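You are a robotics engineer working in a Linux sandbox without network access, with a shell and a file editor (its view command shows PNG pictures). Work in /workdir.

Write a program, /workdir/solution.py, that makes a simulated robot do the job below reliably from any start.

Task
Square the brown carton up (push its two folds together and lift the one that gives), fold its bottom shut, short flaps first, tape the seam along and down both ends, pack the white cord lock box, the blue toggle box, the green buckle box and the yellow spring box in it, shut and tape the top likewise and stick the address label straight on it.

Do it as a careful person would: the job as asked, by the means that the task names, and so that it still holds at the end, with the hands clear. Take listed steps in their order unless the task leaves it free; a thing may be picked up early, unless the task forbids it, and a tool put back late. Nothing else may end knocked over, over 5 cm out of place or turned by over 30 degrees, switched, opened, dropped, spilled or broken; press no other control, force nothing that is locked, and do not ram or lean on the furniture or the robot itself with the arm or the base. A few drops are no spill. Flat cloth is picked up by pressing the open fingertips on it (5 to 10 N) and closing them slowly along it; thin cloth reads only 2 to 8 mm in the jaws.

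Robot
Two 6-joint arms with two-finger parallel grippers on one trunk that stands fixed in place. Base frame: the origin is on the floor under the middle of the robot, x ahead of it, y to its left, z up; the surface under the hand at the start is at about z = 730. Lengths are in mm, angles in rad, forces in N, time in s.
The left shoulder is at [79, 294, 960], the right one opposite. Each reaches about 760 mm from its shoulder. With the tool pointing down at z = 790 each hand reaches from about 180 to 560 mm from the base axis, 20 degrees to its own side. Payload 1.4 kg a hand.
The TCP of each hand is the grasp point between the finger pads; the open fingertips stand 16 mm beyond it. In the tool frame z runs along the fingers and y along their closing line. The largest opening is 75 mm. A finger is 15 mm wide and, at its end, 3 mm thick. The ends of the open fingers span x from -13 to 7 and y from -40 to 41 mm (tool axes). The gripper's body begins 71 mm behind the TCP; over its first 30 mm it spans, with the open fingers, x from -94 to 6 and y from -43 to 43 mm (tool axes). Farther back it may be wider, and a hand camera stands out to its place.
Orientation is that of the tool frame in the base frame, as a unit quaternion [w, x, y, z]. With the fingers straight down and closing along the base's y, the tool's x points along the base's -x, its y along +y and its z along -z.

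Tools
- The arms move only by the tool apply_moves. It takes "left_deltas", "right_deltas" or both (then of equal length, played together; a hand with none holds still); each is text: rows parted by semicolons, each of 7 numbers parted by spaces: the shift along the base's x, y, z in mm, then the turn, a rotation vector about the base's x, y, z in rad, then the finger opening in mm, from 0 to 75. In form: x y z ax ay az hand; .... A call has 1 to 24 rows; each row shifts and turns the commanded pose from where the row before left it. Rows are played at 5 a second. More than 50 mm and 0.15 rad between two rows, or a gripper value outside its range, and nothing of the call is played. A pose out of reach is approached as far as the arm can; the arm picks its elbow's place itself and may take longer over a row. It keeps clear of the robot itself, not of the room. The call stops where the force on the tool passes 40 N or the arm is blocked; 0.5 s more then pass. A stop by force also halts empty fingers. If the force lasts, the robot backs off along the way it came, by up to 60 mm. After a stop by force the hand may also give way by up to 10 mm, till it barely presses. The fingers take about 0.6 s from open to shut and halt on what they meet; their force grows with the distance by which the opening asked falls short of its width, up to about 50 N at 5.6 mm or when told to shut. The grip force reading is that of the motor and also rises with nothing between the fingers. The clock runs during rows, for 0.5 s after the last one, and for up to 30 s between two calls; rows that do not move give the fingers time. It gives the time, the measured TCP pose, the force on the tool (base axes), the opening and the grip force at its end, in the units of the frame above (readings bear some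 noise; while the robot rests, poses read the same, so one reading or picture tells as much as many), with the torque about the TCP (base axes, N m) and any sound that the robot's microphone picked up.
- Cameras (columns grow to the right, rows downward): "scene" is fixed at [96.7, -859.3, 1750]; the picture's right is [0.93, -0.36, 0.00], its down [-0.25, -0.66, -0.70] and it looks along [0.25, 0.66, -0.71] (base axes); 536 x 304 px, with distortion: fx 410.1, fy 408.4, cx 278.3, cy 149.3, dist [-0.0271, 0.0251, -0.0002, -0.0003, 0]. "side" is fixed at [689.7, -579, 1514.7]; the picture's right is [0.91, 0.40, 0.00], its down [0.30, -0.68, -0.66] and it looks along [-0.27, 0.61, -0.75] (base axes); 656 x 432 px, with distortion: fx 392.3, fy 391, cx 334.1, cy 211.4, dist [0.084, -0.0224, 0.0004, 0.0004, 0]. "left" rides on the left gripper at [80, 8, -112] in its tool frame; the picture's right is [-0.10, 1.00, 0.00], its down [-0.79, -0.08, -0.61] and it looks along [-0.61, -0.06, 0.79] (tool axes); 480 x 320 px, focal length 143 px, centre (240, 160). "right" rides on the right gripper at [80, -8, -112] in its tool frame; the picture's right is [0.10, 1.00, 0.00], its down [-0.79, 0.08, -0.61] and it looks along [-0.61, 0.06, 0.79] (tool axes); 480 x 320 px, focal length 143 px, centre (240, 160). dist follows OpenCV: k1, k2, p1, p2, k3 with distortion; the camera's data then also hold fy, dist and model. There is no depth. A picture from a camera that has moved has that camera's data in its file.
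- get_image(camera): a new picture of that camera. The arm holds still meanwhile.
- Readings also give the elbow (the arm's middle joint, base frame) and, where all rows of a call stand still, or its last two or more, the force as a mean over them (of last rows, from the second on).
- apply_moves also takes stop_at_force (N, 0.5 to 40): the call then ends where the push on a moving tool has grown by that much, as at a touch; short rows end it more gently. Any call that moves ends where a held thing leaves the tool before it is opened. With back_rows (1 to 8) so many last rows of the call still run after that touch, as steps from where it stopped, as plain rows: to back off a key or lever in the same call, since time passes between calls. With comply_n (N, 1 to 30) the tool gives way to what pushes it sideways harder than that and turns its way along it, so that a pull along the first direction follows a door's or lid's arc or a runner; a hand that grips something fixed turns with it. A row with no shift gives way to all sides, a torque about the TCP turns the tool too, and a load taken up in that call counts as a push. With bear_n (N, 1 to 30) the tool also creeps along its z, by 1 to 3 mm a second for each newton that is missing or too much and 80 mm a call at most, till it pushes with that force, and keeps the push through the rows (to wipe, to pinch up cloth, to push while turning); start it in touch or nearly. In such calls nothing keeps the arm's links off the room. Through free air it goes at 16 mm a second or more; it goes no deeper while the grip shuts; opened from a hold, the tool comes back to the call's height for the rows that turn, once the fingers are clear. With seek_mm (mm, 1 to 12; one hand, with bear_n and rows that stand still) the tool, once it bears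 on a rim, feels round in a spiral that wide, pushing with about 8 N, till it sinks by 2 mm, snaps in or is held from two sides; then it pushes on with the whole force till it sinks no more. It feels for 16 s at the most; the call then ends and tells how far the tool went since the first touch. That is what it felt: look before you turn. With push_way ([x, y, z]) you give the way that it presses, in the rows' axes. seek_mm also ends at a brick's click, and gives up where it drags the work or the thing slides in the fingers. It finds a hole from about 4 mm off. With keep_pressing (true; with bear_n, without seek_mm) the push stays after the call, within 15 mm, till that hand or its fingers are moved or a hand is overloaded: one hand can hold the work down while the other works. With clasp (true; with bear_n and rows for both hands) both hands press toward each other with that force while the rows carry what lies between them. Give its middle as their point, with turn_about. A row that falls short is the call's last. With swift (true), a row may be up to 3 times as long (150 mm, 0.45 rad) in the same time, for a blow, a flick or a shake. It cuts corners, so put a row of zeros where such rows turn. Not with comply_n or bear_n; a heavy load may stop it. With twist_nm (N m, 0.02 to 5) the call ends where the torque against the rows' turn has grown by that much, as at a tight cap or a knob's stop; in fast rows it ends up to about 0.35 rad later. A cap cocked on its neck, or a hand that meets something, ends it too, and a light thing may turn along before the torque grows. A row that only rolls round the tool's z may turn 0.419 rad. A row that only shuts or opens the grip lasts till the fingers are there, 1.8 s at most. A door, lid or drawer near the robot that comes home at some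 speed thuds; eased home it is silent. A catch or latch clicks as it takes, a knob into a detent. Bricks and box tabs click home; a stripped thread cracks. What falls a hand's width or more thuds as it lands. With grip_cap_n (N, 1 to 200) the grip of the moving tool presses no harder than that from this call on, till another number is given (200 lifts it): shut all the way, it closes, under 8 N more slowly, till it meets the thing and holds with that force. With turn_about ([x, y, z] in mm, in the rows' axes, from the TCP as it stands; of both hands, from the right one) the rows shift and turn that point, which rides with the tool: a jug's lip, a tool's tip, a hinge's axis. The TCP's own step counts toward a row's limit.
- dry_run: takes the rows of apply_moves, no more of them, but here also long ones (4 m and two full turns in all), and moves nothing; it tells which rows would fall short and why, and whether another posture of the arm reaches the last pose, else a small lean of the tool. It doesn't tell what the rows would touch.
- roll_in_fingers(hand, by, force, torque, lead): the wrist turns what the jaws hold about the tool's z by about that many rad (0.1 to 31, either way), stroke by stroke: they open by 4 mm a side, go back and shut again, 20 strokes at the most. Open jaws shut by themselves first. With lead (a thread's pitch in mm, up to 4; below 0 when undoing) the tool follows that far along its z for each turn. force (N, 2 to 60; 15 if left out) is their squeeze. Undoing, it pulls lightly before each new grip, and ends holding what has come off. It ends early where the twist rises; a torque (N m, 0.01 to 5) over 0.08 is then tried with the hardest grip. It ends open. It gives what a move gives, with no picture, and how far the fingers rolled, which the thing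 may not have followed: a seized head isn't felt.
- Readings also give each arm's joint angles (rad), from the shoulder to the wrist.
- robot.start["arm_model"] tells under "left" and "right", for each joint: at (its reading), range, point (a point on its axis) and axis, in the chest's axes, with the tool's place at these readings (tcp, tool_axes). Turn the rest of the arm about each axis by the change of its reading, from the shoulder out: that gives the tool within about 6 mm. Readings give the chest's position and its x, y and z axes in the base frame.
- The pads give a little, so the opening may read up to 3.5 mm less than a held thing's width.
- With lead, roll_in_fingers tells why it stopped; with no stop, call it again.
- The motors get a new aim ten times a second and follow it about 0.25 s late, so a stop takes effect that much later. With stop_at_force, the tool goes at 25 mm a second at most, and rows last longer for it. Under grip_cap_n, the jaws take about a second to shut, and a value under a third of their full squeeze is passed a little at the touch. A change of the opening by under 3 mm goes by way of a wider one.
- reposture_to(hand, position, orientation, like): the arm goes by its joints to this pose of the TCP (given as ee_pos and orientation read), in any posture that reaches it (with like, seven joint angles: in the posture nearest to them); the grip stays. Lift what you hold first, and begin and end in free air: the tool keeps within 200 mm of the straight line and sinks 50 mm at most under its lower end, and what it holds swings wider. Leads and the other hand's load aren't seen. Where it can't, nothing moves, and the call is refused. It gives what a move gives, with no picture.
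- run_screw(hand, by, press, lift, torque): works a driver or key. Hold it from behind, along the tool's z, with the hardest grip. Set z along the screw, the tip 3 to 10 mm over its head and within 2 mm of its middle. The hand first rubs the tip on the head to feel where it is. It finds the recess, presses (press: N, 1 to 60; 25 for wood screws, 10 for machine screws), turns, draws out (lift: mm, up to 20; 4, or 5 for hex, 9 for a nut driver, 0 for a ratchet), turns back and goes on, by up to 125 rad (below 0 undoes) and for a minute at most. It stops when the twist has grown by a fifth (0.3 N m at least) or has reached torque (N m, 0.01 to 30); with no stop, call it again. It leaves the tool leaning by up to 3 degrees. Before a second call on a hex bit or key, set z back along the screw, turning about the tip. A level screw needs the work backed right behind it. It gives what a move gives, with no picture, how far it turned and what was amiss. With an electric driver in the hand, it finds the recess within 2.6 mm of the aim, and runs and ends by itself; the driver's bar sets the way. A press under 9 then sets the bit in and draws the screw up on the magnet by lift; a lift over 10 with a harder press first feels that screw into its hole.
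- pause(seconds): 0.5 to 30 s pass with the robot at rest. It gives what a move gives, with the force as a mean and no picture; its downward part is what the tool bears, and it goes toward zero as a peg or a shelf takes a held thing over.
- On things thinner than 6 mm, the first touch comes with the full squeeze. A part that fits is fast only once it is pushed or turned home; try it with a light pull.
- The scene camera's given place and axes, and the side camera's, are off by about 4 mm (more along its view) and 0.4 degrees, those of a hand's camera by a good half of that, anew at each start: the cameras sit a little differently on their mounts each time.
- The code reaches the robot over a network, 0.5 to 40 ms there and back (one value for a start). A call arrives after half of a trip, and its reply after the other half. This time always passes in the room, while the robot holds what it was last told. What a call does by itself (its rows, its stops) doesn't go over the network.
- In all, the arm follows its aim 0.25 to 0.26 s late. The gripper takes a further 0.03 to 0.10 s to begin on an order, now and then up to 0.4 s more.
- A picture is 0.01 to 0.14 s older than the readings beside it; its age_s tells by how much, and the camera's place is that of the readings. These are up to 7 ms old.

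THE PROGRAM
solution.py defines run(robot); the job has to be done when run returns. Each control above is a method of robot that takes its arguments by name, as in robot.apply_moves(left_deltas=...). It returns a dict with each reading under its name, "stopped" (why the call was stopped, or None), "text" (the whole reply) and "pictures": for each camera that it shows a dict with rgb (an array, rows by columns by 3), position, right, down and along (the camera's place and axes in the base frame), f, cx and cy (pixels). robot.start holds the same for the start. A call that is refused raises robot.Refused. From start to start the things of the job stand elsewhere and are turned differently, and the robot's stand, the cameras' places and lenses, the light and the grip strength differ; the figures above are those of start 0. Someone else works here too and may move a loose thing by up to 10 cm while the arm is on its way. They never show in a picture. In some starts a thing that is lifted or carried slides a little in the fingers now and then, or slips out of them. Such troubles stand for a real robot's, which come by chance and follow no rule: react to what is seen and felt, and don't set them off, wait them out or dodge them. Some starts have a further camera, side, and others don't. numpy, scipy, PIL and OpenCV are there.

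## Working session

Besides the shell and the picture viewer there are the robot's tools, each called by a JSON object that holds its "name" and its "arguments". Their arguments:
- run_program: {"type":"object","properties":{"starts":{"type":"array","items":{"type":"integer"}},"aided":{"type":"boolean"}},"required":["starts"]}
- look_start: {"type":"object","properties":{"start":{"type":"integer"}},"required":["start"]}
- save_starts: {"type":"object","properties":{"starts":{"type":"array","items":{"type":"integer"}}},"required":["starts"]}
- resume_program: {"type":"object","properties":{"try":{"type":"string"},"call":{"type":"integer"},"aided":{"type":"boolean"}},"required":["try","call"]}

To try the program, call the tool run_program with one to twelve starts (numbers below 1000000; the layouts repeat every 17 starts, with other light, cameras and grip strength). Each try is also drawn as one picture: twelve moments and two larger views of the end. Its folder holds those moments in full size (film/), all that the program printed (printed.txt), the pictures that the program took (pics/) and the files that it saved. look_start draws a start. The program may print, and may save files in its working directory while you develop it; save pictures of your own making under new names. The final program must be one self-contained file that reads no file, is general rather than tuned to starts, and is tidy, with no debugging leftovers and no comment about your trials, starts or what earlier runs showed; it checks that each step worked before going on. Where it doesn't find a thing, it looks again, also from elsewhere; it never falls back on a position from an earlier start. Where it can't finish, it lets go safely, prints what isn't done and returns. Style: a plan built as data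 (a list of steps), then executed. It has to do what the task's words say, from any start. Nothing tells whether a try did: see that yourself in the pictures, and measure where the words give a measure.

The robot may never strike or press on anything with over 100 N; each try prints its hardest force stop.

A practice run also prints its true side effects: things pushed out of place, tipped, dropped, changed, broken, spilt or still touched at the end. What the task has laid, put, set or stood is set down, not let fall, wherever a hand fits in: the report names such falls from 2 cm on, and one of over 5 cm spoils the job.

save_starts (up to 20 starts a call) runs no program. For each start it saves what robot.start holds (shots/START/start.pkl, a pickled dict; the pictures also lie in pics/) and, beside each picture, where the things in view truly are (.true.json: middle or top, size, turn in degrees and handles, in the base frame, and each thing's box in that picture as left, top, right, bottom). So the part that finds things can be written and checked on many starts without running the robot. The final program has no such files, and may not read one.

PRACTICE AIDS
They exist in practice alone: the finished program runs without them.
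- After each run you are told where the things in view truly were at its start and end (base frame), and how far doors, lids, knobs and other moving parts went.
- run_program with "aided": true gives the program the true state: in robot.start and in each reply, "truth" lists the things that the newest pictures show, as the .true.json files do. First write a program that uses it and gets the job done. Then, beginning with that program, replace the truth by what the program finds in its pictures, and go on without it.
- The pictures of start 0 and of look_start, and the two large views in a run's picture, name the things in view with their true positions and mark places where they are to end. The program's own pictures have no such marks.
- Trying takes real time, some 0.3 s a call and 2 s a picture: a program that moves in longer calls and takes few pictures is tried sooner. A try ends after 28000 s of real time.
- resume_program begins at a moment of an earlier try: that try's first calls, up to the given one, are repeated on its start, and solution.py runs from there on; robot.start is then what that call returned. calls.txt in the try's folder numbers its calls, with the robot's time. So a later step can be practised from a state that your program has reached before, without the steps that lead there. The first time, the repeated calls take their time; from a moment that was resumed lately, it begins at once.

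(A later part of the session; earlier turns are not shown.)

```bash
cd /workdir; ls; wc src/*.py dev.py
```

```text
__pycache__
dev.py
lib0.py
pics
runs
shots
solution.py
src
src_078
start0
tools
v
   223    914   6903 src/a_base.py
   163   1192   8556 src/b_arm.py
   304   1885  14506 src/c_things.py
   272   1549  13912 src/d_motion.py
   233   1566  13071 src/e_vision.py
   433   3317  25762 src/f_holds.py
   302   1763  16539 src/g_sight.py
   604   3170  31001 src/h_steps.py
    71    335   3272 src/i_plan.py
   133    622   9358 dev.py
  2738  16313 142880 total
```

```bash
cd /workdir; cat src/a_base.py src/b_arm.py
```

```text
"""Erect, tape, pack, close and label a carton with two arms.

The job is the list PLAN at the end of this file. Every step looks at what it is
about to touch, picks hand poses that the arms can reach without hitting anything,
moves, and looks again to see that it worked.

Lengths are in mm, forces in N. Poses are 4 x 4 matrices in the base frame. Angles
are in degrees, except joint angles and rotation vectors, which are in radians.
"""
import collections
import contextlib
import copy
import functools
import itertools
import operator

import cv2
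import numpy as np
from numpy.linalg import inv, norm
from scipy.sparse import csgraph
from scipy.spatial.transform import Rotation

X, Y, Z = np.eye(3)
HANDS = ("left", "right")
OTHER = {"left": "right", "right": "left"}
SIGN = {"left": -1, "right": 1}


class Trouble(Exception):
    """Something did not go as it should."""


class NoRoom(Trouble):
    """There is no place for a thing or a hand."""


class NoWay(Trouble):
    """An arm cannot get to a pose."""


# ---------------------------------------------------------------------------
# Geometry
# ---------------------------------------------------------------------------

def vec(*values):
    return np.array(values, float)


def unit(v):
    return v / np.maximum(norm(v, axis=-1, keepdims=True), 1e-12)


def sin(angle):
    return np.sin(np.radians(angle))


def cos(angle):
    return np.cos(np.radians(angle))


def wrap(angle, period=360):
    return (angle + period / 2) % period - period / 2


def heading(angle):
    return vec(cos(angle), sin(angle), 0)


def azimuth(v):
    return np.degrees(np.arctan2(v[..., 1], v[..., 0]))


def shift(x=0, y=0, z=0):
    """Translation; the arguments may be arrays."""
    offset = np.stack(np.broadcast_arrays(x, y, z), -1)
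    pose = np.zeros(offset.shape[:-1] + (4, 4)) + np.eye(4)
    pose[..., :3, 3] = offset
    return pose


def turn(axis, angle):
    """Rotation about "x", "y" or "z"; the angle may be an array."""
    i, j = {"x": (1, 2), "y": (2, 0), "z": (0, 1)}[axis]
    pose = np.zeros(np.shape(angle) + (4, 4)) + np.eye(4)
    pose[..., i, i] = pose[..., j, j] = cos(angle)
    pose[..., j, i] = sin(angle)
    pose[..., i, j] = -pose[..., j, i]
    return pose


def spot(x, y, z, yaw):
    return shift(x, y, z) @ turn("z", yaw)


def twist(six):
    """Pose made of a shift and a rotation vector."""
    pose = shift(*six[:3])
    pose[:3, :3] = Rotation.from_rotvec(six[3:6]).as_matrix()
    return pose


def rotation_vector(matrix):
    return Rotation.from_matrix(matrix[..., :3, :3]).as_rotvec()


def origin(pose):
    return pose[..., :3, 3]


def yaw_of(pose):
    return azimuth(pose[..., :3, 0])


def tilt_of(pose):
    return np.degrees(np.arccos(np.clip(pose[..., 2, 2], -1, 1)))


def carry(pose, points):
    """Points (..., n, 3) given in a frame, expressed outside it."""
    return points @ np.swapaxes(pose[..., :3, :3], -1, -2) + pose[..., None, :3, 3]


def point_of(pose, x=0, y=0, z=0):
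    return pose[..., :3, :3] @ vec(x, y, z) + origin(pose)


def moved(pose, offset):
    return shift(*np.moveaxis(np.asarray(offset, float), -1, 0)) @ pose


def blend(a, b, share):
    """The pose that lies this share of the way from a to b."""
    step = inv(a) @ b
    return a @ twist(share * np.r_[origin(step), rotation_vector(step)])


def apart(a, b):
    """Distance and angle between two poses."""
    step = inv(a) @ b
    return norm(origin(step)), np.degrees(norm(rotation_vector(step)))


def pointing(direction, lean, roll=0):
    """Tool orientation: fingers down, then swung by lean toward an azimuth."""
    return turn("z", direction) @ turn("y", 180 - np.asarray(lean)) @ turn("z", roll)


def combinations(*values):
    """All combinations of the given values, as one flat array for each."""
    return [grid.ravel().astype(float) for grid in np.meshgrid(*values, indexing="ij")]


def block(low, high, pose=np.eye(4)):
    """A cuboid between two corners, as (pose of its middle, half sizes)."""
    low, high = vec(*low), vec(*high)
    return pose @ shift(*(low + high) / 2), abs(high - low) / 2


def padded(blocks, margin):
    return [(pose, half + margin) for pose, half in blocks]


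def disc(middle, radius, low, high, step=15):
    """An upright cylinder, made of cuboids."""
    long, wide = radius * cos(step / 2 - 7.5), radius * sin(step / 2)
    return [block((-long, -wide, low), (long, wide, high), spot(*middle, a)) for a in range(0, 180, step)]


def ring(half_x, half_y, z, count=5):
    """Points round a level rectangle."""
    x, y = combinations(*[np.linspace(-1, 1, count)] * 2)
    return np.c_[half_x * x, half_y * y, z + 0 * x][np.maximum(abs(x), abs(y)) == 1]


@functools.lru_cache(None)
def cuboid_edges(half):
    pairs = []
    for k in np.flatnonzero(np.array(half) > 4):
        count = min(round(half[k] / 7), 24)
        points = np.roll(combinations((2 * np.arange(count) + 1) / count - 1, (-1, 1), (-1, 1)), k, 0).T * half
        pairs.append(np.stack([points, points + np.eye(3)[k]], 1))
    return np.concatenate(pairs)


def edge_points(blocks):
    """Points along the edges of cuboids, each paired with the point 1 mm farther along."""
    return np.concatenate([carry(pose, cuboid_edges(tuple(half))) for pose, half in blocks])


def free_length(eye, rays, blocks):
    """How far unit rays get before they meet one of the cuboids."""
    length = np.full(len(rays), np.inf)
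    for pose, half in blocks:
        start, way = (eye - origin(pose)) @ pose[:3, :3], pose[:3, :3].T @ rays.T + 1e-9
        a, b = (half - start)[:, None] / way, (-half - start)[:, None] / way
        enter, leave = np.minimum(a, b).max(0), np.maximum(a, b).min(0)
        length = np.where((0 < enter) & (enter < leave), np.minimum(length, enter), length)
    return length


def block_distance(points, blocks):
    """Signed distance from each point to the nearest of the cuboids."""
    flat = points.reshape(-1, 3).T.astype(np.float32)
    nearest = np.full(flat.shape[1], 1e3, np.float32)
    for pose, half in blocks:
        back = inv(pose).astype(np.float32)
        beyond = abs(back[:3, :3] @ flat + back[:3, 3:]) - half[:, None].astype(np.float32)
        outside = np.sqrt((np.maximum(beyond, 0) ** 2).sum(0))
        nearest = np.minimum(nearest, outside + np.minimum(beyond.max(0), 0))
    return nearest.reshape(points.shape[:-1])


def ball_distance(a, b):
    """Least gap between two sets of balls, each given as (..., n, [x, y, z, radius])."""
    p, q = a[..., :3], b[..., :3]
    squared = (p * p).sum(-1)[..., None] + (q * q).sum(-1)[..., None, :] \
        - 2 * p @ np.swapaxes(q, -1, -2)
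    return (np.sqrt(abs(squared)) - a[..., 3:] - b[..., None, :, 3]).min((-1, -2))


def carry_balls(pose, balls):
    centres = carry(pose, balls[..., :3])
    return np.concatenate([centres, np.zeros_like(centres[..., :1]) + balls[..., 3:]], -1)


# ---------------------------------------------------------------------------
# The arms: kinematics, softness and bulk
# ---------------------------------------------------------------------------

ARM_BASE = {"left": shift(60, 300, 960), "right": shift(60, -300, 960)}
LINKS = np.array([[0, 0, 0], [20, 0, 0], [0, 0, 264], [-60, 0, 245], [0, 0, 74], [0, 0, 0]], float)
JOINT_AXES = "zyyyxz"
WRIST_TO_TCP = vec(44, 0, 166.4)
JOINT_LOW = vec(-2.52, -1.48, 0.09, -1.48, 0.09, -2.0)
JOINT_HIGH = vec(2.96, 2.0, 2.99, 1.48, 3.05, 2.0)
STIFFNESS = vec(80, 80, 80, 10, 10, 10)                 # N m / rad, of the motors
FLEX = vec(0.6, 0.55, 0.65, 5.5, 9.9, 8.0) * 1e-3       # rad / N m, not in the readings
PLAY = vec(0, 0, 0, 1.5, 1.4, 1.3) * 1e-3               # rad, taken up under load
SWING_PLAY = 2.65e-3                                    # rad that the first joint trails
DRAG = vec(5, 10, 10, 8.5, 9, 8) * 1e-3                 # rad that friction holds back
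SLACK, SLACK_PER_NEWTON = 22, 4.8                       # mm that the tool may trail its command
TIP = 16                                                # fingertips beyond the TCP
TIP_CORNERS = np.array([[x, y, TIP] for x in (-11, 5) for y in (-3, 3)], float)
SHUT_FINGERS = np.array([[x, side * np.interp(z, (-42, -15, TIP), (20, 8, 3)), z]
                         for z in range(TIP, -41, -4) for side in (-1, 1)
                         for x in (6, np.interp(z, (-40, 0, TIP), (-58, -18, -12)))])
OPEN = 75

# The bulk of an arm as balls: x, y, z, radius.
LINK_BALLS = {
    1: [[0, 0, z, 42] for z in (0, 66, 132, 198, 264)],
    2: [[-35, 0, 15, 44]] + [[-60, 0, z, 37] for z in (50, 100, 150, 200)],
    3: [[0, 0, 0, 40], [0, 0, 38, 34], [0, 0, 74, 35], [-45, 0, 74, 35], [-72, 0, 74, 35]],
}
PALM_BALLS = ([[x, y, -80, 19] for x in (-76, -44, -10) for y in (-26, 26)]
              + [[-44, 0, -105, 32], [-44, 0, -135, 32], [-78, 0, -100, 18], [-8, 0, -72, 18]]
              + [[x, 0, -124, 9] for x in (0, 20, 40, 60)] + [[86, 0, -122, 22]])
FINGER_BALLS = ([[x, 17, -62, 17] for x in (-80, -56, -32, -7)]
                + [[x, 9, -40, 13] for x in (-52, -28, -4)]
                + [[x, 5, -20, 9] for x in (-30, -15, 0)]
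                + [[x, 3, -3, 6] for x in (-15, 1)] + [[x, 1.5, 12, 4] for x in (-8, 2)])
BODY_BALLS = sum(map(len, LINK_BALLS.values())) + len(PALM_BALLS) + 2 * (len(FINGER_BALLS) - 4)

# Where the tool is to be, its opening, and the force that it is to exert at a point of its own.
Aim = collections.namedtuple("Aim", "pose gap force at", defaults=(0, np.zeros(3), vec(0, 0, TIP)))


def hand_balls(gap):
    """The balls of a hand in the tool frame; the fingertips come last."""
    fingers = [[x, side * (y + gap / 2), z, r] for x, y, z, r in FINGER_BALLS for side in (-1, 1)]
    return np.array(PALM_BALLS + fingers, float)


class Arm:
    def __init__(self, hand):
        self.hand = hand
        self.signs = np.where([1, 0, 0, 0, 1, 1], SIGN[hand], 1)
        self.base = ARM_BASE[hand]          # where the arm truly stands
        self.offset = np.zeros(6)           # true joint angles less their readings
        self.mount = None                   # the camera in the tool frame
        self.reading = None
        self.command = None                 # the pose that the robot was last told
        self.sure = False                   # whether that pose is known exactly
        self.lead = np.zeros(6)             # how far the command runs ahead, against friction
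        self.aim = Aim(None, OPEN)
        self.held = None                    # a Thing whose pose is in the tool frame

    def holding(self, thing):
        twin = copy.copy(self)
        twin.held = thing
        return twin

    def frames(self, q):
        """The frames of the six links and of the tool."""
        angles = np.degrees(q - vec(0, 0, 0, 0, np.pi / 2, 0)) * self.signs
        frames = [self.base]
        for k, axis in enumerate(JOINT_AXES):
            link = turn(axis, angles[..., k])
            link[..., :3, 3] = LINKS[k]
            frames.append(frames[-1] @ link)
        return frames[1:] + [frames[-1] @ shift(*WRIST_TO_TCP)]

    def tool(self, q):
        return self.frames(q)[-1]

    def told(self, q):
        """The pose that the robot, with its own model, takes these joint angles for."""
        q = np.clip(q, JOINT_LOW + 0.005, JOINT_HIGH - 0.005)
        return ARM_BASE[self.hand] @ inv(self.base) @ self.tool(q)

    def solve(self, pose):
        """Joint angles for tool poses, and how far (rad) they are from any limit."""
        pose = inv(self.base) @ pose
        wrist = point_of(pose, *-WRIST_TO_TCP)
        swing = azimuth(wrist)
        local = turn("z", -swing) @ pose
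        pitch = (np.arctan2(local[..., 0, 2], local[..., 2, 2]) + 0.5) % (2 * np.pi) - 0.5
        out = norm(wrist[..., :2], axis=-1) - LINKS[1, 0] - LINKS[4, 2] * np.sin(pitch)
        up = wrist[..., 2] - LINKS[4, 2] * np.cos(pitch)
        span, upper, fore = np.hypot(out, up), norm(LINKS[2]), norm(LINKS[3])
        bend = np.arccos(np.clip((span ** 2 - upper ** 2 - fore ** 2) / (2 * upper * fore), -1, 1))
        shoulder = np.arctan2(out, up) - np.arctan2(fore * np.sin(bend), upper + fore * np.cos(bend))
        elbow = bend - np.arctan2(LINKS[3, 0], LINKS[3, 2])
        q = self.signs * np.stack([np.radians(swing), shoulder, elbow, pitch - shoulder - elbow,
                                   -np.arcsin(np.clip(local[..., 1, 2], -1, 1)),
                                   np.arctan2(local[..., 1, 0], local[..., 1, 1])], -1)
        q[..., 4] += np.pi / 2
        spare = np.minimum(q - self.offset - JOINT_LOW, JOINT_HIGH - q + self.offset).min(-1)
        return q, np.minimum(spare, (upper + fore - span - 6) / 200)

    def torques(self, frames, point, force, joints=6):
        """Torques (N m) that a force at a point of the arm puts on its first joints."""
        axes = np.stack([frames[k][..., :3, "xyz".index(a)] for k, a in enumerate(JOINT_AXES)], -2)
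        levers = point[..., None, :] - np.stack([origin(frame) for frame in frames[:6]], -2)
        moments = np.cross(levers, force[..., None, :])
        return (axes * moments).sum(-1) * self.signs * (np.arange(6) < joints) / 1000

    def load(self, frames, aim):
        """Torques from the push and from what the hand holds."""
        torque = self.torques(frames, point_of(frames[6], *aim.at), -aim.force)
        if self.held:
            middle = point_of(frames[6] @ self.held.pose, *self.held.middle)
            torque = torque + self.torques(frames, middle, -self.held.weight * Z)
        return torque

    def give(self, frames, load=0):
        """How far the joints give beyond their readings, under weight and load."""
        torque = (load + self.torques(frames, point_of(frames[6], -40, 0, -100), -9 * Z)
                  + self.torques(frames, origin(frames[3]), -10 * Z, 3)
                  + self.torques(frames, origin(frames[2]), -12 * Z, 2))
        return FLEX * torque + PLAY * np.tanh(torque / 0.03)

    def angles(self):
        """The true joint angles."""
        q = self.reading + self.offset
        frames = self.frames(q)
        q[0] -= SWING_PLAY * np.clip(2 * self.lead[0] / DRAG[0], -1, 1)
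        return q + self.give(frames, self.load(frames, self.aim))

    def pose(self):
        return self.tool(self.angles())

    def strength(self, aim):
        """How many times an aim's push the arm can give before the robot reports it as blocked."""
        q = self.solve(aim.pose)[0]
        frames = self.frames(q)
        trail = norm(origin(self.tool(q + self.load(frames, aim) / STIFFNESS) - frames[6]), axis=-1)
        push = norm(aim.force, axis=-1)
        return SLACK / np.maximum(trail * (push > 0) - SLACK_PER_NEWTON * push, 1)

    def settings(self, aim):
        """For an aim: what the joints will read, and what they must be told."""
        q = self.solve(aim.pose)[0]
        frames = self.frames(q)
        load = self.load(frames, aim)
        reading = q - self.offset - self.give(frames, load)
        return reading, reading - load / STIFFNESS

    def balls(self, q, gap, held=None):
        """The bulk of the arm, the hand and what it holds, in this order."""
        frames = self.frames(q)
        parts = [carry_balls(frames[k], np.array(balls, float)) for k, balls in LINK_BALLS.items()]
        parts.append(carry_balls(frames[6], hand_balls(gap)))
        if held:
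            parts.append(carry_balls(frames[6] @ held.pose, held.balls))
        return np.concatenate(parts, -2)
```

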